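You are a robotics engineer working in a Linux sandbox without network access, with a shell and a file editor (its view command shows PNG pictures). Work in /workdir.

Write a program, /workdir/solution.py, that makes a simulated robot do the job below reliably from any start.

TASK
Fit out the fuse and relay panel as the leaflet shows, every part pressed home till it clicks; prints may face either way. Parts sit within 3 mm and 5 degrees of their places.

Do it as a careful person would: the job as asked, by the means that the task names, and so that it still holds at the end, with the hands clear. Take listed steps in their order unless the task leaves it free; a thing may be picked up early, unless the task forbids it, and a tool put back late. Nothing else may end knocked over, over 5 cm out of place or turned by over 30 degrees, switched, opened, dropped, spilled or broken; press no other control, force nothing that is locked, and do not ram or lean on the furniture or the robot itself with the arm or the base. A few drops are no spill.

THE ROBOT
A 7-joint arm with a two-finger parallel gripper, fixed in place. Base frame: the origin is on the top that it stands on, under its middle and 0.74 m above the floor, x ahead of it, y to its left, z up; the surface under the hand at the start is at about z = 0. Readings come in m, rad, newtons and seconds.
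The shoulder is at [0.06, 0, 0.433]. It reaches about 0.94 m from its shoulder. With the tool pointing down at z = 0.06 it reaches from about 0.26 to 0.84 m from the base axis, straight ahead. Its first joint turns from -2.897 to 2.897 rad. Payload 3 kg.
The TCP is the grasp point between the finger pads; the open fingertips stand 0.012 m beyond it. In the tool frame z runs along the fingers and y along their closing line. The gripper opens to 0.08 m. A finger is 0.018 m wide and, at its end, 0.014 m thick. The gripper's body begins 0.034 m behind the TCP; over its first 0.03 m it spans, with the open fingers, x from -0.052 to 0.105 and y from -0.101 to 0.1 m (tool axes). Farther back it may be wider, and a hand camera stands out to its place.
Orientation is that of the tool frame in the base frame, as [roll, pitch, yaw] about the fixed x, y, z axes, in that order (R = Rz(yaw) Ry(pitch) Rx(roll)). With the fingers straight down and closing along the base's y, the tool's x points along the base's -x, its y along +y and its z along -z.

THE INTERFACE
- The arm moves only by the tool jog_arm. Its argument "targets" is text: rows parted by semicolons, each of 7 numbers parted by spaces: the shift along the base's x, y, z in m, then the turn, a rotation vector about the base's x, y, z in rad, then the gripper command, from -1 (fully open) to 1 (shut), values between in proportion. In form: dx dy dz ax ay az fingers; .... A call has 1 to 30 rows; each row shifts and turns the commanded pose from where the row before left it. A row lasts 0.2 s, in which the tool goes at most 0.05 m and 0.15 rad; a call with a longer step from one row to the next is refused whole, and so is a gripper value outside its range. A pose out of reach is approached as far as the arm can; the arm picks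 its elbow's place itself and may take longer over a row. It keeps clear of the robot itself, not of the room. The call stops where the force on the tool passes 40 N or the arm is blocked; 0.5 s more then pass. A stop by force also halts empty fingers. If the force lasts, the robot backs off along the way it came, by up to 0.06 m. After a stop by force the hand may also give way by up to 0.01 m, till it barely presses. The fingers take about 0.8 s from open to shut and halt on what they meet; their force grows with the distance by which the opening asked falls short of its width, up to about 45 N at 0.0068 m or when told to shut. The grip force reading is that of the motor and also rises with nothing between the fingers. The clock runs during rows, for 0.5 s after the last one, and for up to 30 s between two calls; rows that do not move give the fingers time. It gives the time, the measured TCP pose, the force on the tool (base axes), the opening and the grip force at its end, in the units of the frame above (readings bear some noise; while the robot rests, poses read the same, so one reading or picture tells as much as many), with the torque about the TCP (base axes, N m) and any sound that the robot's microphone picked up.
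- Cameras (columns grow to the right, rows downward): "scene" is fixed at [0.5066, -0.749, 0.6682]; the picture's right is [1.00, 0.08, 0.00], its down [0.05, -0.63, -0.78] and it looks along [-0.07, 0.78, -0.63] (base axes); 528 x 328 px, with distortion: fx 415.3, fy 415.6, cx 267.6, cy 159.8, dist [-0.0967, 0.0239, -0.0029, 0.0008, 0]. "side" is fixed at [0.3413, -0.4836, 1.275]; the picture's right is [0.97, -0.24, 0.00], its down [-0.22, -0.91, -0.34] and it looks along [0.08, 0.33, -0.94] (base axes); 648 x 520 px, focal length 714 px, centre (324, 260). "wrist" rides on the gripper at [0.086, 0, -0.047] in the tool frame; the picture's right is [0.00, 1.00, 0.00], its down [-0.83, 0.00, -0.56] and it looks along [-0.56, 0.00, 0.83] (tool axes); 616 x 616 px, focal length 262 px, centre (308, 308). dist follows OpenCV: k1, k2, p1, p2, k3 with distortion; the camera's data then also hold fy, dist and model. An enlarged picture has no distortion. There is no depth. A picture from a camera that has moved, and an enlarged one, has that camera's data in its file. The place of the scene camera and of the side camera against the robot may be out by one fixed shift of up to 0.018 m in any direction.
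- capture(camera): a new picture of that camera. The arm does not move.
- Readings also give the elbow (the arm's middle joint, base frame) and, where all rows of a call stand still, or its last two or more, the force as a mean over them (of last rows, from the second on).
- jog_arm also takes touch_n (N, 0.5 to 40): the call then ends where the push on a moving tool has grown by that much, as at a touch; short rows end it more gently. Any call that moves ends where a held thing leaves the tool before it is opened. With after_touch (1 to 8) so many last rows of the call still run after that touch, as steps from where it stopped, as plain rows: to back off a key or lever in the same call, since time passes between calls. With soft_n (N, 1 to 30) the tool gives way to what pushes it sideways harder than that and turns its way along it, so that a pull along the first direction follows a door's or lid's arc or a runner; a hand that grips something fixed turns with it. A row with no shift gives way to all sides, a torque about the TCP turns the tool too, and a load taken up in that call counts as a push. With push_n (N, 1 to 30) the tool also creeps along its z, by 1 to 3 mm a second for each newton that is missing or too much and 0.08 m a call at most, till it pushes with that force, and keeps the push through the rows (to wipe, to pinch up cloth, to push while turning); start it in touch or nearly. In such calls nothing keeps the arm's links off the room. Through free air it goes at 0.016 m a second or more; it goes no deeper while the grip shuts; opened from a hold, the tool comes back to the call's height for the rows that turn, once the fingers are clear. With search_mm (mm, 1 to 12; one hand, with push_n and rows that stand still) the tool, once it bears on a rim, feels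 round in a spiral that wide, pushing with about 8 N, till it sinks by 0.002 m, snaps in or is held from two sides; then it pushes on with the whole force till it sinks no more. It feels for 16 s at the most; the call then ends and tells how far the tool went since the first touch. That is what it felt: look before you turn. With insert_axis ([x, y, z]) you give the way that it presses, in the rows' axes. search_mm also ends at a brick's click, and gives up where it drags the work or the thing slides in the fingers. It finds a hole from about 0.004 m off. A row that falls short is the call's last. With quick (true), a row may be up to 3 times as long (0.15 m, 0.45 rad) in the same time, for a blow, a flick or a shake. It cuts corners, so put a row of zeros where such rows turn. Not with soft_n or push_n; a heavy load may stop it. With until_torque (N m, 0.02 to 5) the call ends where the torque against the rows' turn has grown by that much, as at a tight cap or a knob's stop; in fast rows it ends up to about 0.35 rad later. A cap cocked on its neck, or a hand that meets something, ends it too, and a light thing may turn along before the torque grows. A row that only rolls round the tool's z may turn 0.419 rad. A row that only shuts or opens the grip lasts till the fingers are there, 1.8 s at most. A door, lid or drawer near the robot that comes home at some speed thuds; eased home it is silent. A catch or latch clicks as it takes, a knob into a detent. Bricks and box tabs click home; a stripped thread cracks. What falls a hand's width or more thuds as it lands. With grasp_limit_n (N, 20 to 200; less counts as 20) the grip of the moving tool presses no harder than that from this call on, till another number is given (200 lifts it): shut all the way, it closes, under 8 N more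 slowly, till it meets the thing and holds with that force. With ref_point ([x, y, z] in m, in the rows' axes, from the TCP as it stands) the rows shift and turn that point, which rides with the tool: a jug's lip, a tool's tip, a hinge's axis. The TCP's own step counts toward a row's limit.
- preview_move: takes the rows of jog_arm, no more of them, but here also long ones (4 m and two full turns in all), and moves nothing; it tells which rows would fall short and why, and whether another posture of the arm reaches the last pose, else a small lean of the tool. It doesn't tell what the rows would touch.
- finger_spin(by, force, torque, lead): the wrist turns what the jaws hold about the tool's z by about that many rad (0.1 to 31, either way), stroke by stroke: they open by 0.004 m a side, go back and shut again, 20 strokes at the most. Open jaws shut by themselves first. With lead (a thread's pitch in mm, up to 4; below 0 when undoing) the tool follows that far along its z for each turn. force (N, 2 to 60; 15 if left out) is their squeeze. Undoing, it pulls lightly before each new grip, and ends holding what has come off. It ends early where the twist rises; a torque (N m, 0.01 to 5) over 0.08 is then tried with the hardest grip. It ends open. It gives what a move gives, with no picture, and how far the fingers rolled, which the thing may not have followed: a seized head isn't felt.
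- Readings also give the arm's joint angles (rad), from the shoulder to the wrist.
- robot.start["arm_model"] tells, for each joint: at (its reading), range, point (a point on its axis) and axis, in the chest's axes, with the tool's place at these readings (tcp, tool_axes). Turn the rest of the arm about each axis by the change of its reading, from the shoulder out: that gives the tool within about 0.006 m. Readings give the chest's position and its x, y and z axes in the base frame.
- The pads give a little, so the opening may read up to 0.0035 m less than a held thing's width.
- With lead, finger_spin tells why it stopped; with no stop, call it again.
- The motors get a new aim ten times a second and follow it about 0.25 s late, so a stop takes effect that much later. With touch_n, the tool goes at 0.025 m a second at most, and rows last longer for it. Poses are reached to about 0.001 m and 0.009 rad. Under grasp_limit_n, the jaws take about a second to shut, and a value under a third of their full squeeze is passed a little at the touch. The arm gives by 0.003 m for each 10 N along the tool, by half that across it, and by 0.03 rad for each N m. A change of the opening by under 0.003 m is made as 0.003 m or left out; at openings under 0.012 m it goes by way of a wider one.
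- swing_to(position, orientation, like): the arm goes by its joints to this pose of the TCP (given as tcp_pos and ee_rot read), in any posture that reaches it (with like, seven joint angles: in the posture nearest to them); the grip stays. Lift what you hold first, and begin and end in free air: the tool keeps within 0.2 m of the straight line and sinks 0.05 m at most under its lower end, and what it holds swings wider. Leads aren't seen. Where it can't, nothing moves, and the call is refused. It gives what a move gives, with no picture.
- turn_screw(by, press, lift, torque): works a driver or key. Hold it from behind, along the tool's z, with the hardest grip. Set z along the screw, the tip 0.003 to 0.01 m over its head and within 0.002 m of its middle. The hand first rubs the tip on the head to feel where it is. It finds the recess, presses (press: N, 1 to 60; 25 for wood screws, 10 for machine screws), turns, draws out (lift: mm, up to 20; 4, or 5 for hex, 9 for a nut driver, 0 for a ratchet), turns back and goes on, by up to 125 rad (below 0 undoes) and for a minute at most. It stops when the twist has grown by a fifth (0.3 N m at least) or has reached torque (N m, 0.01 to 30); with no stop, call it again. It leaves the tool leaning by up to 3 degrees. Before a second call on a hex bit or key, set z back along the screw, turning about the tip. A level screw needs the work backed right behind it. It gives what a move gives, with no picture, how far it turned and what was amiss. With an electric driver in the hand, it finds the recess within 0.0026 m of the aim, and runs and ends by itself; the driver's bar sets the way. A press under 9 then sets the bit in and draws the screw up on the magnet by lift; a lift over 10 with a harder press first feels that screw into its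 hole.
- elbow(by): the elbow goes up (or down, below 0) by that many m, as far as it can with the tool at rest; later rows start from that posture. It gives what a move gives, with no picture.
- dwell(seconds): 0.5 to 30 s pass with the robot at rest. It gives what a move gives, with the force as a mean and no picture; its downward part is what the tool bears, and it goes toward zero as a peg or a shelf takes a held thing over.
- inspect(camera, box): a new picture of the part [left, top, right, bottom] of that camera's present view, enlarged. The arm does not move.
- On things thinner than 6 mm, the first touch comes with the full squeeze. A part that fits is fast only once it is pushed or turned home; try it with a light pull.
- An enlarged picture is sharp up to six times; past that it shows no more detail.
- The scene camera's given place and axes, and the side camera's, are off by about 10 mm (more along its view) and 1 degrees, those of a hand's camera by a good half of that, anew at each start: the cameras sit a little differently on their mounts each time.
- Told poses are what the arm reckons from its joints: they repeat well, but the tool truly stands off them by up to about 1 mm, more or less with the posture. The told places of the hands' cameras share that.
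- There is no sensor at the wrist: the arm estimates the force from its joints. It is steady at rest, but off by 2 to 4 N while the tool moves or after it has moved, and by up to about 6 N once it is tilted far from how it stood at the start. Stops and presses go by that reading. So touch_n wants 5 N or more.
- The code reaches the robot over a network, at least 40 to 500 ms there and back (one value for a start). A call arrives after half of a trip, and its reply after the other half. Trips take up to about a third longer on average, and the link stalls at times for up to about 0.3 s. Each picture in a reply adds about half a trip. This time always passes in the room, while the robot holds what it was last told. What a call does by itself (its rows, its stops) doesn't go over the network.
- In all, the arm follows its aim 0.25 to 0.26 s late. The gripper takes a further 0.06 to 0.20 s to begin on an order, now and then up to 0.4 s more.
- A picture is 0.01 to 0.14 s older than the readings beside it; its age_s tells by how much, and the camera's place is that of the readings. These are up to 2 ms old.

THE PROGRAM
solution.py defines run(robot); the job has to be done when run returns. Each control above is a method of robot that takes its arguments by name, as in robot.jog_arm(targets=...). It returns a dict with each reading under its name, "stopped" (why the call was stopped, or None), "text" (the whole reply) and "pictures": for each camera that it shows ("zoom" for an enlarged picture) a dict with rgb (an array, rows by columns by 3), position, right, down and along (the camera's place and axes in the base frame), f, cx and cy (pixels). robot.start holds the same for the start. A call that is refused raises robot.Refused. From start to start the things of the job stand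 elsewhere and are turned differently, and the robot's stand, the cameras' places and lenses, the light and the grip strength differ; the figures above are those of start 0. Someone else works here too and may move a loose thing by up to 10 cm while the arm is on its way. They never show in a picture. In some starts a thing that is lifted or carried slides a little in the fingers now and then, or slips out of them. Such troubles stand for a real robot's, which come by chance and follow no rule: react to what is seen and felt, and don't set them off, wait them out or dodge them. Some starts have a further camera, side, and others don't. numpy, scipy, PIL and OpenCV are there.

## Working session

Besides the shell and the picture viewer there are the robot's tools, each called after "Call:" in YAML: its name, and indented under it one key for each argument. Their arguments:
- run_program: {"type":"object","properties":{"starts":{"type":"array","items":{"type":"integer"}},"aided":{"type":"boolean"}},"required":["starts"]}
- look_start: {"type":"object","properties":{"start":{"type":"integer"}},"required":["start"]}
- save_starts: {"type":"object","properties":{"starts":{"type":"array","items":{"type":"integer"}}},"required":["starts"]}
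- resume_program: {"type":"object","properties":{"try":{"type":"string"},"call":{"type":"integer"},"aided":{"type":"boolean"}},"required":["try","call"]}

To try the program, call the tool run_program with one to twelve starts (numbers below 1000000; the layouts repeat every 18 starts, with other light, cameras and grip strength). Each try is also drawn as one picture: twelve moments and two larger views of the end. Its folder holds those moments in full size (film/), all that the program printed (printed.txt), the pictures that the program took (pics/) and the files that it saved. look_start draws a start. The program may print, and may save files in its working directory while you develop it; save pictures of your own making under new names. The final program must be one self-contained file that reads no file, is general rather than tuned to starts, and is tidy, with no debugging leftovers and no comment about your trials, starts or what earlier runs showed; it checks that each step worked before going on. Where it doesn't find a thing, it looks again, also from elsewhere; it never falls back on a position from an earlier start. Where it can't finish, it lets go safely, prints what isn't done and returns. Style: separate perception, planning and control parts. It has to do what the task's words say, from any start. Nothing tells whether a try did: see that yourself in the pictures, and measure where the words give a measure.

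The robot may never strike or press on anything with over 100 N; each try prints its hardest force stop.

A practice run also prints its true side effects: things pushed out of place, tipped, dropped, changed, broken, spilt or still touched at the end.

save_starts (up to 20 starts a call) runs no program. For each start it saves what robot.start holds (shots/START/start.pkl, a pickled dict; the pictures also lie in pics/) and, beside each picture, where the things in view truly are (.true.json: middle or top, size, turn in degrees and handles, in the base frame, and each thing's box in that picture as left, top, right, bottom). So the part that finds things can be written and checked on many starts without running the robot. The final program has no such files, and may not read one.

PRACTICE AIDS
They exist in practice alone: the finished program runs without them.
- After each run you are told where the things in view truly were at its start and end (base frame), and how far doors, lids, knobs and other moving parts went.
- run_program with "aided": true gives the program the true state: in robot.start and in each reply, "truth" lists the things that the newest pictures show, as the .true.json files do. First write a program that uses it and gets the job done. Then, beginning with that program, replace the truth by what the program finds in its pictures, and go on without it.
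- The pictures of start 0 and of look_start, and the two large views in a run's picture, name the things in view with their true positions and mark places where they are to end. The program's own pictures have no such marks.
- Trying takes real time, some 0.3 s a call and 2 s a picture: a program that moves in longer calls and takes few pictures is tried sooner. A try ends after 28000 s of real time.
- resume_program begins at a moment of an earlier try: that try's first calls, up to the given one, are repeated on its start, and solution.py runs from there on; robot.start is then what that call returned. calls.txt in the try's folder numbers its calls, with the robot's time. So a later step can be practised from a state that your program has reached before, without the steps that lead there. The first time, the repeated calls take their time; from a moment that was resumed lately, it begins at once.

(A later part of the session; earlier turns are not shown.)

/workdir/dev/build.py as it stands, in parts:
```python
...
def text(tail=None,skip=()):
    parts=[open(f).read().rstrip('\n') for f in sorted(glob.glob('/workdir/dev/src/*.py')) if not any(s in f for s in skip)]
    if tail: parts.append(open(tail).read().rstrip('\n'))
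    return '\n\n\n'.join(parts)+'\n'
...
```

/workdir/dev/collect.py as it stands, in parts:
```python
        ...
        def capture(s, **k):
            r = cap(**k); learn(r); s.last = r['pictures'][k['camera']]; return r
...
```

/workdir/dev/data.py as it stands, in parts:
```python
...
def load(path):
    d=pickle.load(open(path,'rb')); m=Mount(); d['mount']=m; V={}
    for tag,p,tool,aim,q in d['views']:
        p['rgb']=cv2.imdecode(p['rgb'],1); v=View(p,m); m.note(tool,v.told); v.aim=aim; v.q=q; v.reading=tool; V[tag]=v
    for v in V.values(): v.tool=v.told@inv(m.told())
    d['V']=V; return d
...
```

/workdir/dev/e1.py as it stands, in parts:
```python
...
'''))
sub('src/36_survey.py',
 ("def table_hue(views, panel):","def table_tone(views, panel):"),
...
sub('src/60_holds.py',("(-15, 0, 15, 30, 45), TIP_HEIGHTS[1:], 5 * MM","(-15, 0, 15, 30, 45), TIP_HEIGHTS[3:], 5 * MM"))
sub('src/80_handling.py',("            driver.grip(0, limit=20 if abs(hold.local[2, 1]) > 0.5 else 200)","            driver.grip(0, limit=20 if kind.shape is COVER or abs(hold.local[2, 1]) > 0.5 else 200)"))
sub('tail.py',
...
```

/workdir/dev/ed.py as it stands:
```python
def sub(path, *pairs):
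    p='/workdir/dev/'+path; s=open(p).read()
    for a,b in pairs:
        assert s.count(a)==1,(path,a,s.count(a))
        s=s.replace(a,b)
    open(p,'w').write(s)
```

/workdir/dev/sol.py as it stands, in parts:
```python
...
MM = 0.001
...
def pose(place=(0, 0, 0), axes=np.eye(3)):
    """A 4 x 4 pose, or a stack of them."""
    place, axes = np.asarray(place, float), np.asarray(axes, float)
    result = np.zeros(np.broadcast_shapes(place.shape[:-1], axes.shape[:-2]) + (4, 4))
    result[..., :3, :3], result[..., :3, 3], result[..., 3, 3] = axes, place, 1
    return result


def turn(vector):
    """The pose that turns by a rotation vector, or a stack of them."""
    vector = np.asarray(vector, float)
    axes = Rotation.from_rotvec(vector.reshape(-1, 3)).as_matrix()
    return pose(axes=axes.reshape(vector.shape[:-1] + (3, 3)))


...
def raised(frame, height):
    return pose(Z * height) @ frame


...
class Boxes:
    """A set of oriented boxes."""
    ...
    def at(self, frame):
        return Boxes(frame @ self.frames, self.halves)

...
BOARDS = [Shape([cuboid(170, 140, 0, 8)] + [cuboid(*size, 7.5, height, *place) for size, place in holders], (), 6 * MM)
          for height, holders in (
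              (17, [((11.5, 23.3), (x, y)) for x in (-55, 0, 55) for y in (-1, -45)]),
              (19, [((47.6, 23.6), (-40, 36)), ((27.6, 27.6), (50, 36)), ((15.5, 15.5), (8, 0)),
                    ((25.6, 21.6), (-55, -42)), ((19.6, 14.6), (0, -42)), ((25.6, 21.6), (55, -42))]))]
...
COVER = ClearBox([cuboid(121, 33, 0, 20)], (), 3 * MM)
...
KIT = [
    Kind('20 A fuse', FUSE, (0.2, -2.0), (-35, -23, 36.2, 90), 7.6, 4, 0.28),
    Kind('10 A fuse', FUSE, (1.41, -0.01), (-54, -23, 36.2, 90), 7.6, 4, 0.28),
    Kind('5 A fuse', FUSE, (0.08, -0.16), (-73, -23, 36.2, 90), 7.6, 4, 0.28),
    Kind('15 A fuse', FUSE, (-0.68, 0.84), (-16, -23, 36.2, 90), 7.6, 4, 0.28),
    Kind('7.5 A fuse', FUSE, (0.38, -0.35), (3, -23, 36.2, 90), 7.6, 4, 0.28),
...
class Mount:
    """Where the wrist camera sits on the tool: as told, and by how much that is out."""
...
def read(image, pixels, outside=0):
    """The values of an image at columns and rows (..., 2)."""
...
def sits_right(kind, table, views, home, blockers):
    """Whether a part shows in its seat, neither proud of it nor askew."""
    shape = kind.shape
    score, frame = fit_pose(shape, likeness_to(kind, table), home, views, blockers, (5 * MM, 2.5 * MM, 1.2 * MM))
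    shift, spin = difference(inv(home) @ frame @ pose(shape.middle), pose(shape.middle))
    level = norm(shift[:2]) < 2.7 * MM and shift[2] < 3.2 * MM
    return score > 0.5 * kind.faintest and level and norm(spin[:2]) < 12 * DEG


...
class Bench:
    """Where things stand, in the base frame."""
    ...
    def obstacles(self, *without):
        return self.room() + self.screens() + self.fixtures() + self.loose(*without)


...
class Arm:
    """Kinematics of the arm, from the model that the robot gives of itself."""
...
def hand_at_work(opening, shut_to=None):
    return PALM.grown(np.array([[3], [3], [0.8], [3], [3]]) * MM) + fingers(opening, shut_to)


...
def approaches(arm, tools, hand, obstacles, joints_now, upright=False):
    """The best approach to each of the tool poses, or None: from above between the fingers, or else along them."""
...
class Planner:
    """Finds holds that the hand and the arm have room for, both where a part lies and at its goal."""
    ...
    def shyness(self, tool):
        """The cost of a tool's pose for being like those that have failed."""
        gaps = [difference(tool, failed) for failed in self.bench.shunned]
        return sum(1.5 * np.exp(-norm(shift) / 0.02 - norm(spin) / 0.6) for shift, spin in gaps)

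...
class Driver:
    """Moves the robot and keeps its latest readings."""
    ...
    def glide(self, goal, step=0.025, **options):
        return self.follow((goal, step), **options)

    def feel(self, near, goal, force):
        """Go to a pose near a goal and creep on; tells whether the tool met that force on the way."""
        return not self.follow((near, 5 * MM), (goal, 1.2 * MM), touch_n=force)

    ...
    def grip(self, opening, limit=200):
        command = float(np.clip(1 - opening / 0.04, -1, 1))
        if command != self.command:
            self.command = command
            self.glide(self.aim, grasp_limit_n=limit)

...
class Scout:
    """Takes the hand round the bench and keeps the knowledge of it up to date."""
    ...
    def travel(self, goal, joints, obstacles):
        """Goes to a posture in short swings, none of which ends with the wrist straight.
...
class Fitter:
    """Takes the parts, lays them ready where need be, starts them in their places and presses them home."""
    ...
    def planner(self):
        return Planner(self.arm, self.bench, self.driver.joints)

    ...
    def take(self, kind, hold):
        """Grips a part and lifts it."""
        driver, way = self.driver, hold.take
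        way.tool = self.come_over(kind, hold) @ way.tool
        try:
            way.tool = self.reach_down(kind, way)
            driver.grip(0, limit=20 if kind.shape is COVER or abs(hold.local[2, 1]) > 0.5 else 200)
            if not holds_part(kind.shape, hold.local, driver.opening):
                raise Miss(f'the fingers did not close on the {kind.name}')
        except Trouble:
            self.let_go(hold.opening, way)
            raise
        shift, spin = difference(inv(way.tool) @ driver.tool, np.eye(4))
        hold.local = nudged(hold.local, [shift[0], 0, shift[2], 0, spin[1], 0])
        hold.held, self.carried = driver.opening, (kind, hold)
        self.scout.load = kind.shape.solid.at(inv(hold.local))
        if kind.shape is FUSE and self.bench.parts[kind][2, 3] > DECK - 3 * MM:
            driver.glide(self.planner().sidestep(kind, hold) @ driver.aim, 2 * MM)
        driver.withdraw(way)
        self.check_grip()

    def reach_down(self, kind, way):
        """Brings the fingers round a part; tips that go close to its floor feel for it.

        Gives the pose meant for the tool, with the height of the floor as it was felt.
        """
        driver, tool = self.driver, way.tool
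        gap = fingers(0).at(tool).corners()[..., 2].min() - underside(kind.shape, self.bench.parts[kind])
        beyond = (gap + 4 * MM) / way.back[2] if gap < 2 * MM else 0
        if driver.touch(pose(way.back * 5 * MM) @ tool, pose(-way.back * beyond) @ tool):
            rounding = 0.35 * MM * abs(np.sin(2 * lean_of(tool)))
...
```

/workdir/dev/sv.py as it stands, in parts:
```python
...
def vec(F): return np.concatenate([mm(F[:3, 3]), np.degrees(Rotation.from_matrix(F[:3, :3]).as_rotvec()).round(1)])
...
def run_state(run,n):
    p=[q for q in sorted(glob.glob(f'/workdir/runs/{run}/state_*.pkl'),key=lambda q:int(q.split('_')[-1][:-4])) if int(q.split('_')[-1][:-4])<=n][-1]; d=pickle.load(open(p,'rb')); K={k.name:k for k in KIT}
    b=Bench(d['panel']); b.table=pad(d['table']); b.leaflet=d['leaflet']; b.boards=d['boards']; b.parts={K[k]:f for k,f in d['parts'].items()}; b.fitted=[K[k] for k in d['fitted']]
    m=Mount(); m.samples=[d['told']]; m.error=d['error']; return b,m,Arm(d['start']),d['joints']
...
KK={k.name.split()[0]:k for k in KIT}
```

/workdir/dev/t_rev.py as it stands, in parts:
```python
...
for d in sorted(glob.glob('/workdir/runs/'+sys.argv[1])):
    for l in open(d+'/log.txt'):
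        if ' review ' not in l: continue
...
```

```bash
cd /workdir/dev; sed -n 1,50p src/60_holds.py; sed -n 148,266p src/60_holds.py; sed -n 1,21p src/50_arm.py
```

```text
# ======================================================================================
# Planning: how to take a part and where to put it
# ======================================================================================

PAD_STEP = 0.75 * MM
PAD = np.array([(x + 0.5, 0, z + 0.5) for x in range(-12, 12) for z in range(-8, 16)]) * PAD_STEP
TIP_HEIGHTS = np.array([0.8, 1.6, 3, 4.5, 6, 9, 13, 19, 27]) * MM
MARGIN = 0.6 * MM
LET_GO = 4 * MM
HOVER = 0.11
RAKE = pose((-45 * MM, 0, 4 * MM)) @ turn(X * np.pi) @ turn(Y * 36 * DEG) @ pose((9 * MM, 0, -12 * MM))


def lean_of(tool):
    return np.arctan2(norm(tool[:2, 2]), -tool[2, 2])


def hand_at_work(opening, shut_to=None):
    return PALM.grown(np.array([[3], [3], [0.8], [3], [3]]) * MM) + fingers(opening, shut_to)


def grasps(shape, frame, closing, lean, step, heights):
    """Tool poses in a part's frame that close along one of its axes, and the cost of each.

    The tool comes from above, with its tips at the heights over the part's underside,
    and leans so that its camera rises.
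    """
    down = unit(-frame[2, :3] * (1 - np.abs(closing)))
    ahead = np.cross(closing, down)
    cos, sin = np.cos(lean), np.sin(lean)
    axes = np.transpose([ahead * cos - down * sin, closing, down * cos + ahead * sin])
    corners = shape.corners - shape.middle
    reach, bottom = min((corners @ ahead).max(), 25 * MM) + 15 * MM, (corners @ down).max()
    depths = bottom - heights[heights < np.ptp(corners @ down)] - 9 * MM * abs(sin) - 12 * MM * cos
    places = np.arange(-reach, reach, step)[:, None, None] * ahead + depths[:, None] * down
    places = places.reshape(-1, 3) + shape.middle
    if closing[2]:
        places[:, 2] = (shape.corners[:, 2].min() + shape.corners[:, 2].max()) / 2
    pads = places[:, None] + PAD @ axes.T
    low = np.resize(heights[:len(depths)], len(places)) < 2 * MM
    centre, halves = shape.bearing(closing)
    bears = np.all((np.abs(pads - centre) < halves) | (closing != 0), axis=2)
    area = bears.sum(axis=1) * PAD_STEP ** 2
    lever = np.abs(np.sum((pads - shape.middle) @ ahead * bears, axis=1)) / np.maximum(bears.sum(axis=1), 1)
    enough = area >= (0.55 * 4 * halves[0] * halves[1] if closing[2] and shape is not COVER else 8 * MM ** 2)
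    costs = 12 * MM / np.sqrt(area + 1e-9) + 25 * lever + 0.12 * low
    return pose(places[enough], axes), costs[enough]


def touches(shape, frame, short):
    """Finds holds that the hand and the arm have room for, both where a part lies and at its goal."""

    def __init__(self, arm, bench, joints):
        self.arm, self.bench, self.joints = arm, bench, joints

    def holds(self, kind, frame, as_if, closing, leans, heights, step, goals, here, there):
        """The best hold for each lean and goal; as_if is the pose that the part takes as the fingers close."""
        shape, found = kind.shape, []
        width = np.ptp(apply(frame, shape.corners) @ as_if[:3, :3] @ closing)
        here = here.near(frame[:3, 3], 0.2)
        for lean in np.array(leans) * DEG:
            local, costs = grasps(shape, as_if, closing, lean, step, heights)
            if not len(local):
                continue
            wide, narrow = (here.clearance(hand_at_work(width + play, width), as_if @ local, 0.005) >= MARGIN
                            for play in (7 * MM, 4 * MM))
            costs = np.where(narrow & (shape.solid.clearance(PALM, local) > 3 * MM), costs + 0.4 * ~wide, np.inf)
            for goal in goals:
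                if np.isfinite(costs.min()) and lean_of(goal @ local[0]) < 62 * DEG:
                    around = there.near(goal[:3, 3], 0.2)
                    room = around.clearance(hand_at_work(width + LET_GO, width), goal @ local, 0.005)
                    total = np.where(room < MARGIN, np.inf, costs)
                    n = total.argmin()
                    if np.isfinite(total[n]):
                        opening = width + (7 * MM if wide[n] else 4 * MM)
                        found.append(Hold(local[n], as_if @ local[n], width, opening, goal, total[n]))
        return found

    def reachable(self, holds, here):
        """Those of the holds that the arm can take, cheapest first."""
        for opening in {hold.opening for hold in holds}:
            some = [hold for hold in holds if hold.opening == opening]
            tools = np.array([hold.tool for hold in some])
            for hold, take in zip(some, approaches(self.arm, tools, hand_at_work(opening), here, self.joints)):
                hold.take = take
        for hold in holds:
            hold.cost += self.shyness(hold.tool)
        return sorted((hold for hold in holds if hold.take), key=lambda hold: hold.cost + hold.take.cost)

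    def shyness(self, tool):
        """The cost of a tool's pose for being like those that have failed."""
        gaps = [difference(tool, failed) for failed in self.bench.shunned]
        return sum(1.5 * np.exp(-norm(shift) / 0.02 - norm(spin) / 0.6) for shift, spin in gaps)

    def fitting_holds(self, kind, frame, here):
        """Holds in which a part can be turned upright and started in its place."""
        shape, start, up = kind.shape, raised(self.bench.home(kind), kind.parting), frame[2, :3]
        goals = [start @ turn(Z * yaw) for yaw in np.linspace(0, 2 * np.pi, 12 if shape is BUNG else 2, endpoint=False)]
        there = self.bench.obstacles(kind) + PANEL.at(raised(self.bench.panel, kind.sinking))
        if up[2] > 0.9:
            holds = [hold for closing in (Y, -Y) for hold in self.holds(
                kind, frame, frame, closing, (-15, 0, 15, 30, 45), TIP_HEIGHTS[3:], 5 * MM, goals, here, there)]
            for hold in holds:
                hold.cost += 1.5 * lean_of(hold.local)
            return holds
        if not lies_well(shape, frame) or norm(difference(laid(shape, frame, 0), frame)[1]) > DEG:
            return []
        closing = np.cross(np.round(up), Z)
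        return self.holds(kind, frame, frame, closing, (44, 47, 50, 52), TIP_HEIGHTS[:1], 0.5 * MM, goals, here, there)

    def hemmed_in(self, kind, frame):
        """Whether a relay lies so that it would be held along the row, where its twin leaves room at a corner only."""
        return kind.shape is RELAY and abs(frame[2, 1]) > 0.9 and RELAY in [other.shape for other in self.bench.fitted]

    def fit(self, kind, fussy):
        """The best hold that takes a part to its place; or None. If fussy, it is not by a mere corner."""
        if fussy and self.hemmed_in(kind, self.bench.parts[kind]):
            return None
        here = self.bench.obstacles(kind)
        holds = self.reachable(self.fitting_holds(kind, self.bench.parts[kind], here), here)
        for hold in holds[:16]:
            hold.leave, = approaches(self.arm, (hold.goal @ hold.local)[None], hand_at_work(hold.width), here,
                                     hold.take.joints, upright=True)
        return min((hold for hold in holds if hold.leave), default=None,
                   key=lambda hold: hold.cost + hold.take.cost + hold.leave.cost)

    def moving_holds(self, kind, frame, here, skews):
        """Holds in which a part can be laid on a bare table; the fingers may turn it a little as they close."""
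        def suits(rest):
            return lies_well(shape, rest) and not self.hemmed_in(kind, rest)

        shape, table, found = kind.shape, self.bench.room()[:1], []
        for axis, skew in itertools.product(np.eye(3), skews):
            along = frame[:3, :3] @ axis
            if abs(along[2]) > 0.75 or np.ptp(shape.corners @ axis) > 0.07:
                continue
            slopes = {np.clip(np.arcsin(along[2]), -limit, limit).round(2) for limit in (25 * DEG, 10 * DEG, 0)}
            for slope, side in itertools.product(slopes, (1, -1)):
                wanted = turn(Z * (heading(along) + skew * DEG))[:3, :3] @ [np.cos(slope), 0, np.sin(slope)]
                twist = swing_between(axis, wanted @ frame[:3, :3])
                as_if = moved(shape, frame, [0, 0, 0, *twist])
                pairs = releases(shape, as_if, axis, self.bench.panel[2, 3] + MM, suits)
                for hold in self.holds(kind, frame, as_if, side * axis, (-30, -15, 0, 15, 30, 42, 52), TIP_HEIGHTS,
                                       2.5 * MM, [goal for goal, _ in pairs], here, table):
                    hold.rest = next(rest for goal, rest in pairs if goal is hold.goal)
                    leans = lean_of(hold.tool) + lean_of(hold.goal @ hold.local)
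                    fall = norm(difference(hold.rest, hold.goal)[1])
                    hold.cost += 1.5 * axis[2] + 4 * norm(twist) + 0.7 * leans + 1.2 * fall + 6 * (not suits(hold.rest))
                    found.append(hold)
        return found

    def move(self, kind, skews):
        """The best hold that takes a part to a free spot from which it can be fitted; or None."""
        frame, here = self.bench.parts[kind], self.bench.obstacles(kind)
        for skew in skews:
            for hold in self.reachable(self.moving_holds(kind, frame, here, {-skew, skew}), here)[:6]:
                if self.choose_spot(kind, hold, here):
                    return hold
        return None

    def sidestep(self, kind, hold):
        """The small level shift that frees a fuse in the hand whose blades may catch under a fitted part's head."""
        bench = self.bench
        shifts = pose(np.array([0 * X, X, -X, Y, -Y]) @ bench.panel[:3, :3].T * 4 * MM)
        gaps = bench.cleared().loose().clearance(kind.shape.solid, shifts @ bench.parts[kind], 2.5 * MM)
        room = bench.obstacles(kind).clearance(hand_at_work(hold.width), shifts @ hold.tool, 0)
        return shifts[np.argmax(gaps + room - 0.3 * norm(shifts[:, :3, 3], axis=1))]

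    def hindrances(self, kind):
# ======================================================================================
# Planning: the arm
# ======================================================================================

PALM = (Boxes.spanning((-21, 21, -102, 102, -60, -34), (-33, 33, -104, 104, -108, -42),
                       (-52, -20, -40, 40, -100, -45))
        + Boxes.spanning((-15, 15, -18, 18, -14, 14)).at(pose((0.091, 0, -0.0635)) @ turn(-Y * 34 * DEG))
        + Boxes.spanning((20, 85, -10, 10, -105, -62)))
STAND = Boxes.spanning((-200, 149, -135, 218, 66, 104), (-130, 110, -90, 150, 0, 66),
                       (-100, 105, -100, 100, 100, 240), (-20, 137, -75, 75, 100, 400),
                       (-190, -130, 140, 200, 100, 1100))


def fingers(opening, shut_to=None):
    """The fingers at an opening, or all that they sweep as they close to shut_to."""
    outer, inner = opening / 2 / MM, (opening if shut_to is None else shut_to) / 2 / MM
    steps = ((9, 14.3, -6, 12), (9, 18.5, -13, -6), (10, 23, -20, -13), (11, 31, -34, -20))
    return Boxes.spanning(*[(-half, half, side * inner, side * (outer + thick), z0, z1)
                            for side in (-1, 1) for half, thick, z0, z1 in steps])
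```

```bash
cd /workdir/runs; grep -HE "take .*closing \[-?0 +-?0 +-?1 ?\]|take .*closing \[ *-?0\.? +-?0\.? +-?1\.? *\]" 0{3,4}*/log.txt | grep -v cover | sed -E 's/\[[ 0-9]+\] //; s/\/log.txt//' | cut -c1-130 | tail -70; ls -d 0{3,4}*/ | wc -l; sed -n 266,386p ../dev/src/60_holds.py; sed -n 84,120p ../dev/src/60_holds.py
```

```text
041_start1040:#578 take lamp relay move cost 5.2 lean 18->59 closing [0. 0. 1.] [3.8 9.6 9.5]
041_start1041:#780 take lamp relay move cost 4.6 lean 15->45 closing [0. 0. 1.] [-2.   6.9  9.5]
041_start1042:#308 take 7.5 A fuse move cost 5.0 lean 0->2 closing [0. 0. 1.] [ 3. 11.  3.]
041_start1042:#506 take starter relay move cost 3.6 lean 15->15 closing [0. 0. 1.] [-2.   6.9  9.5]
041_start1042:#591 take lamp relay move cost 4.6 lean 42->33 closing [-0. -0. -1.] [4.5 7.9 9.5]
041_start1043:#125 take 10 A fuse move cost 4.1 lean 0->2 closing [0. 0. 1.] [ 0.4 11.1  3. ]
041_start1043:#487 take 30 A fuse move cost 4.1 lean 0->2 closing [-0. -0. -1.] [-0.4 11.1  3. ]
041_start1043:#652 take lamp relay move cost 4.6 lean 30->30 closing [0. 0. 1.] [0.5 7.9 9.5]
041_start1044:#172 take 5 A fuse move cost 4.1 lean 0->2 closing [-0. -0. -1.] [-0.4 11.1  3. ]
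041_start1044:#523 take lamp relay move cost 4.5 lean 52->23 closing [-0. -0. -1.] [2.  7.5 9.5]
041_start1045:#86 take 20 A fuse move cost 5.0 lean 0->2 closing [-0. -0. -1.] [-0.4 11.1  3. ]
041_start1045:#353 take 7.5 A fuse move cost 4.1 lean 0->2 closing [-0. -0. -1.] [-0.4 11.1  3. ]
041_start1045:#600 take lamp relay move cost 4.6 lean 42->33 closing [-0. -0. -1.] [4.5 7.9 9.5]
041_start1045:#815 take diode block move cost 4.2 lean 15->15 closing [-0. -0. -1.] [4.  8.2 8.5]
041_start1046:#124 take 20 A fuse move cost 4.1 lean 0->2 closing [0. 0. 1.] [ 0.4 11.1  3. ]
041_start1046:#521 take lamp relay move cost 4.8 lean 30->30 closing [-0. -0. -1.] [-0.5 10.9  9.5]
041_start1047:#285 take 15 A fuse move cost 4.2 lean 0->2 closing [0. 0. 1.] [-4.6 11.1  3. ]
041_start1047:#630 take lamp relay move cost 4.5 lean 52->23 closing [-0. -0. -1.] [2.  7.5 9.5]
041_start1047:#879 take test port bung move cost 3.4 lean 0->0 closing [-0. -0. -1.] [-6.5  6.5  2.7]
042_start1048:#663 take lamp relay move cost 4.6 lean 15->45 closing [-0. -0. -1.] [2.  6.9 9.5]
042_start1048:#720 take flasher unit move cost 3.6 lean 15->15 closing [0. 0. 1.] [-6.9  7.  12.5]
042_start1048:#733 take flasher unit move cost 4.2 lean 42->42 closing [-0. -0. -1.] [-7.9  3.  12.5]
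042_start1049:#403 take 15 A fuse move cost 4.1 lean 0->2 closing [-0. -0. -1.] [-0.4 11.1  3. ]
042_start1049:#1024 take lamp relay move cost 4.5 lean 30->45 closing [0. 0. 1.] [0.5 7.9 9.5]
042_start1050:#190 take 10 A fuse move cost 4.1 lean 0->2 closing [-0. -0. -1.] [-0.4 11.1  3. ]
042_start1050:#375 take 7.5 A fuse move cost 5.4 lean 0->2 closing [-0. -0. -1.] [-5.4 11.1  3. ]
042_start1050:#691 take lamp relay move cost 4.5 lean 31->22 closing [0. 0. 1.] [-1.7  7.8  9.5]
042_start1051:#85 take 20 A fuse move cost 5.3 lean 0->2 closing [0. 0. 1.] [ 5.4 11.1  3. ]
042_start1051:#431 take 7.5 A fuse move cost 4.1 lean 0->2 closing [-0. -0. -1.] [-0.4 11.1  3. ]
042_start1051:#1059 take lamp relay move cost 4.5 lean 52->23 closing [0. 0. 1.] [-2.   7.5  9.5]
042_start1051:#1307 take test port bung move cost 5.1 lean 30->30 closing [0. 0. 1.] [-1.   9.4  2.7]
042_start1052:#196 take 5 A fuse move cost 4.4 lean 0->2 closing [0. 0. 1.] [ 5.4 11.1  3. ]
042_start1052:#536 take lamp relay move cost 4.0 lean 1->56 closing [0. 0. 1.] [7.8 2.6 9.5]
042_start1052:#668 take ignition unit move cost 4.0 lean 30->30 closing [-0. -0. -1.] [ 0.5  6.9 16.5]
042_start1052:#795 take test port bung move cost 3.3 lean 0->0 closing [-0. -0. -1.] [1.  6.5 2.7]
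042_start1053:#514 take lamp relay move cost 4.5 lean 30->45 closing [0. 0. 1.] [0.5 7.9 9.5]
042_start1054:#75 take 20 A fuse move cost 3.9 lean 2->2 closing [-0. -0. -1.] [-0.4 11.1  3. ]
042_start1054:#173 take 5 A fuse move cost 5.1 lean 0->2 closing [0. 0. 1.] [-4.5 11.1  3. ]
042_start1054:#334 take 30 A fuse move cost 4.6 lean 30->3 closing [0. 0. 1.] [-1.5 11.3  3. ]
042_start1054:#882 take lamp relay move cost 4.6 lean 30->30 closing [-0. -0. -1.] [-0.5  7.9  9.5]
042_start1055:#69 take 20 A fuse move cost 4.1 lean 0->2 closing [0. 0. 1.] [ 0.4 11.1  3. ]
042_start1055:#532 take lamp relay move cost 4.5 lean 52->23 closing [-0. -0. -1.] [2.  7.5 9.5]
042_start1055:#632 take flasher unit move cost 3.8 lean 30->30 closing [-0. -0. -1.] [-6.4  0.5 12.5]
042_start1056:#411 take 30 A fuse move cost 4.2 lean 0->2 closing [0. 0. 1.] [-4.6 11.1  3. ]
042_start1056:#566 take lamp relay move cost 4.6 lean 42->33 closing [0. 0. 1.] [-4.5  7.9  9.5]
042_start1056:#758 take diode block move cost 3.7 lean 0->0 closing [-0. -0. -1.] [1.5 8.5 8.5]
042_start1057:#353 take 7.5 A fuse move cost 4.1 lean 0->2 closing [-0. -0. -1.] [-0.4 11.1  3. ]
042_start1057:#518 take starter relay move cost 3.9 lean 15->40 closing [-0. -0. -1.] [2.3 5.7 9.5]
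043_start1041:#653 take lamp relay move cost 4.6 lean 15->45 closing [0. 0. 1.] [-2.   6.9  9.5]
043_start1049:#591 take 15 A fuse move cost 4.1 lean 0->2 closing [-0. -0. -1.] [-0.4 11.1  3. ]
043_start1049:#903 take lamp relay move cost 4.5 lean 52->23 closing [-0. -0. -1.] [2.  7.5 9.5]
043_start1051:#570 take lamp relay move cost 4.5 lean 52->23 closing [0. 0. 1.] [-2.   7.5  9.5]
043_start1051:#823 take test port bung move cost 5.1 lean 30->30 closing [0. 0. 1.] [-1.   9.4  2.7]
043_start1054:#75 take 20 A fuse move cost 3.9 lean 2->2 closing [-0. -0. -1.] [-0.4 11.1  3. ]
043_start1054:#174 take 5 A fuse move cost 5.1 lean 0->2 closing [0. 0. 1.] [-4.5 11.1  3. ]
043_start1054:#339 take 30 A fuse move cost 4.6 lean 30->3 closing [0. 0. 1.] [-1.6 11.3  3. ]
043_start1054:#517 take lamp relay move cost 4.6 lean 42->33 closing [0. 0. 1.] [-4.5  7.9  9.5]
043_start1058:#258 take 15 A fuse move cost 4.1 lean 0->2 closing [0. 0. 1.] [ 0.4 11.1  3. ]
043_start1058:#540 take lamp relay move cost 5.0 lean 17->61 closing [-0. -0. -1.] [-6.6  7.9  9.5]
043_start1059:#502 take lamp relay move cost 4.6 lean 15->45 closing [0. 0. 1.] [-2.   6.9  9.5]
043_start1060:#334 take 7.5 A fuse move cost 5.0 lean 0->2 closing [0. 0. 1.] [ 3. 11.  3.]
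043_start1060:#513 take starter relay move cost 3.6 lean 15->15 closing [0. 0. 1.] [-2.   6.9  9.5]
043_start1060:#601 take lamp relay move cost 4.5 lean 52->23 closing [-0. -0. -1.] [4.5 7.5 9.5]
043_start1061:#125 take 10 A fuse move cost 4.1 lean 0->2 closing [0. 0. 1.] [ 0.4 11.1  3. ]
043_start1061:#557 take lamp relay move cost 4.6 lean 30->30 closing [0. 0. 1.] [0.5 7.9 9.5]
043_start1062:#168 take 5 A fuse move cost 3.9 lean 2->2 closing [-0. -0. -1.] [-0.4 11.1  3. ]
043_start1062:#1298 take lamp relay move cost 4.5 lean 52->23 closing [-0. -0. -1.] [2.  7.5 9.5]
043_start1063:#307 take 7.5 A fuse move cost 4.1 lean 0->2 closing [-0. -0. -1.] [-0.4 11.1  3. ]
043_start1063:#564 take lamp relay move cost 4.6 lean 42->33 closing [-0. -0. -1.] [4.5 7.9 9.5]
043_start1063:#769 take diode block move cost 4.3 lean 15->15 closing [-0. -0. -1.] [6.5 8.2 8.5]
96
    def hindrances(self, kind):
        """The loose parts that keep the hand from a part."""
        bench, frame = self.bench, self.bench.parts[kind]
        fixed = bench.cleared().obstacles()
        for hold in self.reachable(self.moving_holds(kind, frame, fixed, (-15, 0, 15)), fixed)[:1]:
            way = pose(hold.take.back * np.arange(0, 0.05, 0.01)[:, None]) @ hold.tool
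            return [other for other, at in bench.parts.items() if other is not kind and other not in bench.fitted
                    and other.shape.solid.at(at).clearance(hand_at_work(hold.opening, hold.width), way).min() < 2 * MM]
        return []

    def awkwardness(self, kind, shifts, here):
        """How hard a part would be to take after each of some level shifts."""
        shape, frame = kind.shape, self.bench.parts[kind]
        floor, ends = underside(shape, frame), middle(shape, frame) * [1, 1, 0] + shifts
        holds = self.moving_holds(kind, laid(shape, frame, floor), Boxes(), (0,))
        free = [here.clearance(hand_at_work(hold.opening + 8 * MM), pose(shifts) @ hold.tool, MM) > 0 for hold in holds]
        reach = np.abs(norm(ends[:, :2] - self.arm.shoulder[:2], axis=1) - 0.47)
        outside = norm(np.maximum(np.abs(apply(inv(self.bench.panel), ends)[:, :2]) - [0.38, 0.24], 0), axis=1)
        return (3 / (0.5 + np.sqrt(np.sum(free, axis=0))) + 15 * np.maximum(reach - 0.22, 0) + 30 * outside
                + 100 * here.distances(ends + Z * (floor - MM)).min(axis=1))

    def drag(self, kind, short=False):
        """The best way to slide a part under the shut fingertips to where it is easier to take; or None."""
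        frame, here, hand = self.bench.parts[kind], self.bench.obstacles(kind), hand_at_work(0)
        tools, costs = touches(kind.shape, frame, short)
        gaps = here.clearance(hand, tools, 4 * MM)
        holds = self.reachable([Hold(inv(frame) @ tool, tool, 0, 0, None, cost - 200 * gap)
                                for tool, cost, gap in zip(tools, costs, gaps) if gap > MARGIN], here)
        grid = Grid(np.eye(4), 0.3, 0.3, 0.01)
        shifts, start = grid.points.reshape(-1, 3), grid.points[..., 0].size // 2
        room = here.clearance(kind.shape.solid, pose(shifts + Z * 2 * MM) @ frame, 1.5 * MM)
        free = room > room[start] - 0.5 * MM
        awkward = np.full(len(shifts), np.inf)
        awkward[free] = self.awkwardness(kind, shifts[free], here)
        for hold in holds[:4] + holds[4::len(holds) // 12 + 1]:
            passable = free & (here.clearance(hand, pose(shifts) @ hold.tool, MM) > MARGIN)
            lengths = path_lengths(passable.reshape(grid.points.shape[:2]), tuple(grid.middle))
            totals = awkward + 3 * grid.step * lengths.ravel()
            if totals.min() > totals[start] - 0.1:
                continue
            hold.slide = grid.place(descent(lengths, totals.argmin())[::-1, ::-1])
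            way = pose(hold.slide) @ hold.tool
            joints, reached = self.arm.solve(way, np.tile(hold.take.joints, (len(way), 1)))
            if reached.all() and self.arm.clearance(joints, here).min() > 0.008:
                hold.leave, = approaches(self.arm, way[-1:], hand, here, joints[-1])
                hold.rest = pose(hold.slide[-1]) @ frame
                if hold.leave:
                    return hold
        return None if short else self.drag(kind, short=True)

    def stroke(self, kind):
        """The approaches to both ends of a stroke with the cover held over a fuse, which fetches that; or None."""
        frame, there = self.bench.parts[kind], self.bench.obstacles(kind, LID)
        corners, hand = apply(frame, kind.shape.corners), hand_at_work(COVER.size[1]) + COVER.solid.at(inv(RAKE))
        place = [*(corners.min(axis=0) + corners.max(axis=0))[:2] / 2, corners[:, 2].min() + 1.5 * MM]
        yaws = turn(Z * np.arange(0, 360, 10)[:, None] * DEG)
        tools, pulls = pose(place) @ yaws @ pose(-X * 38 * MM) @ RAKE, 0.09 * yaws[:, :3, 0]
        downs = filter(None, approaches(self.arm, tools, hand, there, self.joints, upright=True))
        *awkward, now = self.awkwardness(kind, np.vstack([pulls, 0 * X]), there)
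        options = [(cost + down.cost + unit(pull) @ down.tool[:3, 2], down, pull)
                   for down in downs for cost, pull in zip(awkward, pulls) if cost < now - 0.1]
        for _, down, pull in ranked(options)[::-1]:
            way = pose(np.linspace(0, 1, 10)[:, None] * pull) @ down.tool
            if there.clearance(hand, way).min() > MARGIN:
                up, = approaches(self.arm, way[-1:], hand, there, down.joints, upright=True)
                if up:
                    return down, up
        return None

    def rake(self):
        """The best hold on the cover by one of its ends; or None."""
        frame, width = self.bench.parts[LID], COVER.size[1]
        holds = [Hold(end @ RAKE, frame @ end @ RAKE, width, width + 7 * MM, None, 0)
                 for end in (np.eye(4), turn(Z * np.pi)) if lies_well(COVER, frame)]
        return next(iter(self.reachable(holds, self.bench.obstacles(LID))), None)

    def choose_spot(self, kind, hold, here):
        """Puts the goal of a hold where there is room to set the part down and to take it again."""
        shape, bench = kind.shape, self.bench
        goal, rest = (pose(-middle(shape, frame) * [1, 1, 0]) @ frame for frame in (hold.goal, hold.rest))
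        rest = pose(-Z * MM) @ rest
        bare, table = Planner(self.arm, bench.cleared(), self.joints), bench.room()[:1]
        again = (bare.fitting_holds(kind, rest, table) if lies_well(shape, rest)
                 else bare.moving_holds(kind, rest, table, (0,)))
        if not again:
            return False
        again = min(again, key=lambda other: other.cost)
        places = np.array([bench.place(x, y) * [1, 1, 0]
                           for x in np.arange(-0.3, 0.31, 0.05) for y in np.arange(-0.28, -0.1, 0.04)])
        spots = (pose(places)[:, None] @ turn(Z * np.arange(8)[:, None] * np.pi / 4)).reshape(-1, 4, 4)
        things = here[1:]
        hands = [(hand_at_work(hold.opening), spots @ goal @ hold.local),
                 (hand_at_work(again.opening), spots @ again.tool)]
        room = np.min([things.clearance(shape.solid, spots @ rest) - 0.015]
                      + [things.clearance(*hand) for hand in hands], axis=0)
        wrists = hands[1][1][:, :3, 3] - 0.2 * hands[1][1][:, :3, 2]
        costs = (8 * np.abs(norm(wrists[:, :2] - self.arm.shoulder[:2], axis=1) - 0.42)
                 + norm(spots[:, :2, 3] - hold.tool[:2, 3], axis=1)
                 + 0.3 * norm(difference(hands[0][1], hold.tool)[1], axis=1)
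                 + 0.5 * norm(unit(hands[1][1][:, :2, 2] + 1e-9) - unit(spots[:, :2, 3]), axis=1)
                 + 12 * np.maximum(-0.18 - apply(inv(bench.panel), spots[:, :3, 3])[:, 1], 0))
        order = [n for n in np.argsort(costs) if room[n] > 0.01][:40]
        if not order:
            return False
        downs, ups = (approaches(self.arm, tools[order], hand, here, hold.take.joints, upright=True)
                      for hand, tools in hands)
        options = [(costs[n] + down.cost + up.cost, n, down) for n, down, up in zip(order, downs, ups) if down and up]
        if options:
            _, n, hold.leave = min(options)
            hold.goal, hold.rest = spots[n] @ goal, spots[n] @ rest
        return bool(options)

    def press(self, kind):
        """The approach of the shut fingertips to the top of a part that is home; or None."""
        top = self.bench.home(kind) @ pose(Z * (kind.shape.corners[:, 2].max() + 13.5 * MM))
        tools = top @ turn(Z * np.arange(4)[:, None] * np.pi / 2) @ turn(X * np.pi)
        ways = approaches(self.arm, tools, hand_at_work(0), self.bench.obstacles(kind), self.joints, upright=True)
        way = min(filter(None, ways), key=lambda one: one.cost, default=None)
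        if way:
            way.tool = pose(-Z * 1.5 * MM) @ way.tool
        return way
class Hold:
    """A grasp on a part: the tool's pose in the part's frame and where it takes it, and the part's goal."""

    def __init__(self, local, tool, width, opening, goal, cost):
        self.local, self.tool, self.width, self.opening, self.goal, self.cost = local, tool, width, opening, goal, cost
        self.take = self.leave = self.rest = self.slide = self.held = None


class Approach:
    """A straight way to a pose of the tool, from a posture in free air."""

    def __init__(self, tool, hover, joints, cost):
        self.tool, self.hover, self.joints, self.cost = tool, hover, joints, cost
        self.back = unit(hover[:3, 3] - tool[:3, 3])


def approaches(arm, tools, hand, obstacles, joints_now, upright=False):
    """The best approach to each of the tool poses, or None: from above between the fingers, or else along them."""
    found = [None] * len(tools)
    index, joints = arm.postures(tools)
    above = unit(Z - tools[:, :3, 1] * tools[:, 2:3, 1])
    for extra, backs in ((0, above), (0.5, -tools[:, :3, 2]))[:1 if upright else 2]:
        way = pose(backs[:, None] * np.array([0, 0.1, 0.25, 0.45, 0.7, 1])[:, None] * HOVER) @ tools[:, None]
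        gaps = obstacles.clearance(hand, way.reshape(-1, 4, 4)).reshape(len(tools), -1)
        free = ((gaps.min(axis=1) > 0) & (gaps[:, -1] > 0.008))[index]
        if not free.any():
            continue
        lows = joints[free]
        highs, reached = arm.solve(way[index[free], -1], lows)
        reached &= np.minimum(arm.clearance(lows, obstacles), arm.clearance(highs, obstacles)) > 0.008
        costs = (extra + 0.5 * np.maximum(arm.strain(lows), arm.strain(highs))
                 + 0.1 * norm(highs - joints_now, axis=1) + 0.5 * np.maximum(np.abs(highs - lows).max(axis=1) - 0.5, 0))
        for n, high, cost in zip(index[free][reached], highs[reached], costs[reached]):
            if found[n] is None or cost < found[n].cost:
                found[n] = Approach(tools[n], way[n, -1], high, cost)
    return found
```

```bash
cd /workdir/dev; cat build.py; sed -n 74,102p src/10_geometry.py; sed -n 1,24p src/15_shape.py; grep -n "def state" -A3 tail.py | cut -c1-600; tail -12 tail.py | cut -c1-300; ls /workdir/runs/043_start1062/state_* | tr '\n' ' '; ls *.py | tr '\n' ' '
```

```text
import sys,glob,os
def text(tail=None,skip=()):
    parts=[open(f).read().rstrip('\n') for f in sorted(glob.glob('/workdir/dev/src/*.py')) if not any(s in f for s in skip)]
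    if tail: parts.append(open(tail).read().rstrip('\n'))
    return '\n\n\n'.join(parts)+'\n'
if __name__=='__main__':
    open('/workdir/dev/sol.py','w').write(text())
    if len(sys.argv)>1: open('/workdir/solution.py','w').write(text(None if sys.argv[1]=='final' else sys.argv[1]))
    """A set of oriented boxes."""

    def __init__(self, frames=(), halves=()):
        self.frames = np.array(frames, float).reshape(-1, 4, 4)
        self.halves = np.array(halves, float).reshape(-1, 3)

    @classmethod
    def spanning(cls, *spans):
        """Boxes along the axes, each given as x0, x1, y0, y1, z0, z1 in millimetres."""
        spans = np.array(spans, float).reshape(-1, 3, 2) * MM
        return cls(pose(spans.mean(2)), np.abs(spans[..., 1] - spans[..., 0]) / 2)

    def __add__(self, other):
        return Boxes(np.concatenate([self.frames, other.frames]),
                     np.concatenate([self.halves, other.halves]))

    def __getitem__(self, which):
        return Boxes(self.frames[which], self.halves[which])

    def __len__(self):
        return len(self.halves)

    def at(self, frame):
        return Boxes(frame @ self.frames, self.halves)

    def grown(self, margin):
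        return Boxes(self.frames, self.halves + margin)

    def corners(self):
class Shape:
    """A thing made of convex pieces, each given by its corners, and points along their edges."""

    def __init__(self, body, pins=(), spacing=2 * MM):
        pieces = [*body, *pins]
        hulls = [ConvexHull(corners) for corners in pieces]
        self.planes = [np.unique(hull.equations.round(7), axis=0) for hull in hulls]
        self.solid = Boxes.spanning(*[np.transpose([hull.min_bound, hull.max_bound]) / MM for hull in hulls])
        self.body, self.corners = self.solid[:len(body)], np.concatenate(pieces)
        low, high = np.concatenate(body).min(axis=0), np.concatenate(body).max(axis=0)
        self.size, self.middle = high - low, (low + high) / 2
        rows = [(*row, n >= len(body)) for n, hull in enumerate(hulls) for row in edge_points(hull, spacing)]
        points, _, ones, twos, _ = map(np.array, zip(*rows))
        probes = points + unit(ones + twos) * 0.15 * MM
        free = np.all([np.any(probes @ planes[:, :3].T + planes[:, 3] > 0, axis=1) for planes in self.planes], axis=0)
        self.points, self.alongs, self.ones, self.twos, self.on_pin = (np.array(item)[free] for item in zip(*rows))
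        self.sharp = (np.sum(self.ones * self.twos, axis=1) < 0.9) & ~self.on_pin

    def bearing(self, axis):
        """The middle and the half sides of the patch that a finger bears on, as it closes along an axis."""
        heights = self.corners @ np.abs(axis)
        patch = self.corners[heights < heights.min() + 0.6 * MM]
        return (patch.max(axis=0) + patch.min(axis=0)) / 2, np.maximum(np.ptp(patch, axis=0) / 2, 1.2 * MM)

123:def state(s):
124-    b = s.bench
125-    pickle.dump(dict(n=SPY.n, panel=b.panel, table=b.table, leaflet=b.leaflet, boards=b.boards, parts={k.name: f for k, f in b.parts.items()}, fitted=[k.name for k in b.fitted], error=s.driver.mount.error, told=s.driver.mount.told(), joints=s.driver.joints, start={k: v for k, v in SPY.start.items() if k != 'pictures'}), open('state_%03d.pkl' % SPY.n, 'wb'))
126-wrap(Fitter, 'planner', None, state)
    pickle.dump(dict(n=SPY.n, panel=b.panel, table=b.table, leaflet=b.leaflet, boards=b.boards, parts={k.name: f for k, f in b.parts.items()}, fitted=[k.name for k in b.fitted], error=s.driver.mount.error, told=s.driver.mount.told(), joints=s.driver.joints, start={k: v for k, v in SPY.start.items() 
wrap(Fitter, 'planner', None, state)
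_run = run
def run(robot):
    global SPY
    SPY = Spy(robot)
    try: _run(SPY)
    except Exception: log(traceback.format_exc()[-900:])
    log('end', SPY.n, resource.getrusage(0).ru_maxrss)

wrap(Fitter, 'fetch', lambda s, r, k: log('#%d FETCH' % SPY.n, k.name, r))
wrap(Planner, 'sidestep', lambda s, r, k, h: log('#%d SIDESTEP' % SPY.n, mm(r[:3, 3])))
/workdir/runs/043_start1062/state_056.pkl /workdir/runs/043_start1062/state_064.pkl /workdir/runs/043_start1062/state_087.pkl /workdir/runs/043_start1062/state_1013.pkl /workdir/runs/043_start1062/state_1030.pkl /workdir/runs/043_start1062/state_104.pkl /workdir/runs/043_start1062/state_1043.pkl /workdir/runs/043_start1062/state_1051.pkl /workdir/runs/043_start1062/state_1067.pkl /workdir/runs/043_start1062/state_1085.pkl /workdir/runs/043_start1062/state_1102.pkl /workdir/runs/043_start1062/state_1147.pkl /workdir/runs/043_start1062/state_118.pkl /workdir/runs/043_start1062/state_1198.pkl /workdir/runs/043_start1062/state_1216.pkl /workdir/runs/043_start1062/state_1238.pkl /workdir/runs/043_start1062/state_1256.pkl /workdir/runs/043_start1062/state_127.pkl /workdir/runs/043_start1062/state_1270.pkl /workdir/runs/043_start1062/state_1278.pkl /workdir/runs/043_start1062/state_1298.pkl /workdir/runs/043_start1062/state_1321.pkl /workdir/runs/043_start1062/state_1342.pkl /workdir/runs/043_start1062/state_1357.pkl /workdir/runs/043_start1062/state_1364.pkl /workdir/runs/043_start1062/state_1386.pkl /workdir/runs/043_start1062/state_1403.pkl /workdir/runs/043_start1062/state_1416.pkl /workdir/runs/043_start1062/state_1424.pkl /workdir/runs/043_start1062/state_1445.pkl /workdir/runs/043_start1062/state_146.pkl /workdir/runs/043_start1062/state_1464.pkl /workdir/runs/043_start1062/state_1480.pkl /workdir/runs/043_start1062/state_1488.pkl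 /workdir/runs/043_start1062/state_1507.pkl /workdir/runs/043_start1062/state_1521.pkl /workdir/runs/043_start1062/state_1529.pkl /workdir/runs/043_start1062/state_1549.pkl /workdir/runs/043_start1062/state_1562.pkl /workdir/runs/043_start1062/state_161.pkl /workdir/runs/043_start1062/state_1610.pkl /workdir/runs/043_start1062/state_1618.pkl /workdir/runs/043_start1062/state_1636.pkl /workdir/runs/043_start1062/state_1650.pkl /workdir/runs/043_start1062/state_1657.pkl /workdir/runs/043_start1062/state_1672.pkl /workdir/runs/043_start1062/state_168.pkl /workdir/runs/043_start1062/state_1685.pkl /workdir/runs/043_start1062/state_229.pkl /workdir/runs/043_start1062/state_242.pkl /workdir/runs/043_start1062/state_254.pkl /workdir/runs/043_start1062/state_261.pkl /workdir/runs/043_start1062/state_298.pkl /workdir/runs/043_start1062/state_365.pkl /workdir/runs/043_start1062/state_372.pkl /workdir/runs/043_start1062/state_388.pkl /workdir/runs/043_start1062/state_395.pkl /workdir/runs/043_start1062/state_431.pkl /workdir/runs/043_start1062/state_500.pkl /workdir/runs/043_start1062/state_513.pkl /workdir/runs/043_start1062/state_520.pkl /workdir/runs/043_start1062/state_527.pkl /workdir/runs/043_start1062/state_564.pkl /workdir/runs/043_start1062/state_625.pkl /workdir/runs/043_start1062/state_632.pkl /workdir/runs/043_start1062/state_639.pkl /workdir/runs/043_start1062/state_647.pkl /workdir/runs/043_start1062/state_668.pkl /workdir/runs/043_start1062/state_700.pkl /workdir/runs/043_start1062/state_731.pkl /workdir/runs/043_start1062/state_763.pkl /workdir/runs/043_start1062/state_785.pkl /workdir/runs/043_start1062/state_801.pkl /workdir/runs/043_start1062/state_814.pkl /workdir/runs/043_start1062/state_820.pkl /workdir/runs/043_start1062/state_843.pkl /workdir/runs/043_start1062/state_877.pkl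 /workdir/runs/043_start1062/state_894.pkl /workdir/runs/043_start1062/state_907.pkl /workdir/runs/043_start1062/state_914.pkl /workdir/runs/043_start1062/state_982.pkl /workdir/runs/043_start1062/state_990.pkl ba.py brief.py build.py collect.py collect2.py data.py e1.py ed.py exp_bung.py exp_cover.py exp_drag.py exp_hard.py exp_map.py exp_spike.py exp_swing.py exp_tip.py explib.py hard.py hooks.py kin0.py mont.py ortho.py q62.py q62b.py r_tmp.py sol.py sv.py t_all.py t_assign.py t_avg.py t_blocks.py t_boards.py t_bright.py t_cand.py t_carry.py t_corr.py t_cov.py t_dims.py t_drag.py t_edge.py t_ent.py t_enter.py t_exam.py t_far.py t_fit.py t_lamp.py t_large.py t_leaf.py t_lid.py t_look.py t_m.py t_mast.py t_mast2.py t_mem.py t_mid.py t_ortho.py t_pad.py t_plan.py t_pos.py t_rev.py t_scores.py t_self.py t_settle.py t_shake.py t_show.py t_sight.py t_st2.py t_st3.py t_stand.py t_stock.py t_survey.py t_tips.py t_tmp.py t_tone.py t_why.py t_x.py t_y.py tail.py 
```

```bash
cd /workdir/dev; python3 - <<'E'
from ed import sub
sub('src/36_survey.py',("shift[2] < 3.2 * MM","shift[2] < 3.7 * MM"))
sub('src/60_holds.py',('''    def choose_spot(self, kind, hold, here):''','''    def lever(self, kind, side, opening):
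        """The approach that sets the fingers astride an empty holder, the one on a given side close by it; or None."""
        bench = self.bench
        holders = sum((BOARDS[n].solid.at(frame)[1:] for n, frame in bench.boards.items()), Boxes())
        tools = [frame @ turn(Z * yaw) @ turn(X * np.pi) @ pose(Y * side * (half[0] + 3.5 * MM - opening / 2))
                 @ pose(Z * (half[2] - 14.5 * MM))
                 for frame, half in zip(holders.frames, holders.halves) if half[0] < 0.01
                 for yaw in (np.pi / 2, -np.pi / 2)]
        ways = approaches(self.arm, np.array(tools), hand_at_work(opening), bench.obstacles(kind), self.joints, True)
        return min(filter(None, ways), key=lambda way: way.cost + self.shyness(way.tool), default=None)

    def choose_spot(self, kind, hold, here):'''))
sub('src/80_handling.py',('''        self.let_go(hold.opening, way)

    def let_go(''','''        self.let_go(hold.opening, way)
        if abs(hold.local[2, 1]) > 0.5 and kind.shape is not COVER:
            self.strip(kind, -np.sign(hold.local[2, 1]))

    def strip(self, kind, side):
        """Checks that a part which was held by its pins has left the finger on that side, and else levers it off."""
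        driver, opening = self.driver, 0.045
        for _ in range(3):
            driver.grip(0, limit=20)
            way = driver.opening > 8 * MM and self.bench.boards and self.planner().lever(kind, side, opening)
            if not way:
                return
            self.bench.shunned.append(way.tool)
            driver.grip(opening)
            self.scout.travel(way.hover, way.joints, self.bench.obstacles(kind))
            driver.glide(raised(way.tool, 0.04), 0.015)
            driver.feel(raised(way.tool, 0.025), way.tool, 25)
            driver.withdraw(way)

    def let_go('''))
E
cat > exp_strip.py <<'E'
import pickle
def run(robot):
    d = pickle.load(open('/workdir/runs/043_start1062/state_168.pkl', 'rb')) if False else pickle.loads(STATE)
    K = {k.name: k for k in KIT}
    b = Bench(d['panel']); b.table = d['table']; b.leaflet = d['leaflet']; b.boards = d['boards']; b.parts = {K[k]: f for k, f in d['parts'].items()}; b.fitted = [K[k] for k in d['fitted']]
    dr = Driver.__new__(Driver); dr.robot = robot; dr.mount = Mount(); dr.mount.samples = [d['told']]; dr.mount.error = d['error']; dr.command = 0.349885; dr.clicks, dr.popped = 0, False; dr.note(robot.start); dr.aim = dr.tool
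    _note = dr.note
    def note(r):
        _note(r); print(r['t'], r['tcp_pos'], r['ft_force'], r['grip_width'], r['stopped'], [l for l in r['text'].splitlines() if l.startswith('heard')])
    dr.note = note
    f = Fitter.__new__(Fitter); f.driver, f.arm, f.bench, f.carried = dr, Arm(d['start']), b, None
    s = Scout.__new__(Scout); s.driver, s.arm, s.bench, s.load = dr, f.arm, b, Boxes(); f.scout = s
    _w = dr.withdraw
    def withdraw(way):
        robot.capture(camera='wrist'); _w(way); robot.capture(camera='wrist')
    dr.withdraw = withdraw
    f.strip(K['5 A fuse'], 1.0)
    print('end', dr.opening)
E
python3 - <<'E'
import sys; sys.path.insert(0,'/workdir/dev')
import build, pickle
d=open('/workdir/runs/043_start1062/state_168.pkl','rb').read()
t=build.text('/workdir/dev/exp_strip.py').replace("pickle.load(open('/workdir/runs/043_start1062/state_168.pkl', 'rb')) if False else ","")+'STATE = %r\n'%d
open('/workdir/solution.py','w').write(t)
E
python3 build.py; awk 'length>120' sol.py; cat > t_lever.py <<'E'
from sv import *
import time
for run,n in (('043_start1062',168),('043_start1061',125),('043_start1058',258),('043_start1063',307),('042_start1056',411)):
    b,m,arm,j=run_state(run,n); t=time.time()
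    for side in (1,-1):
        w=Planner(arm,b,j).lever(KK['5'],side,0.045)
        print(run,w and (vec(inv(b.panel)@w.tool),round(w.cost,2)),round(time.time()-t,1))
E
python3 t_lever.py
```

```text
043_start1062 (array([ 261.5,  -22.8,   21.1,  130.8, -123.6,   -0. ]), np.float64(0.18)) 0.0
043_start1062 (array([ 239.1,  -24.1,   21.1,  130.8, -123.6,   -0. ]), np.float64(0.17)) 0.0
043_start1061 (array([ 259.2,  -30.6,   21.5,  127.1, -127.3,    0. ]), np.float64(0.17)) 0.0
043_start1061 (array([ 236.7,  -30.5,   21.6,  127.1, -127.3,    0. ]), np.float64(0.16)) 0.0
043_start1058 (array([237.1, -30.3,  20.9, 127.3, 127.2,  -0. ]), np.float64(0.2)) 0.0
043_start1058 (array([ 237.1,  -30.3,   20.9,  127.2, -127.4,    0.1]), np.float64(0.16)) 0.0
043_start1063 (array([ 197.9, -121.3,   21.8,  101.2,  148.8,   -0. ]), np.float64(0.17)) 0.0
043_start1063 (array([ 218.8, -113.1,   21.8,  101.2,  148.8,   -0. ]), np.float64(0.17)) 0.0
042_start1056 (array([ 275.3,  -25.9,   22.4,  109. , -143.2,   -0. ]), np.float64(0.19)) 0.0
042_start1056 (array([ 253.6,  -19.9,   22.4,  109. , -143.2,   -0. ]), np.float64(0.18)) 0.0
```

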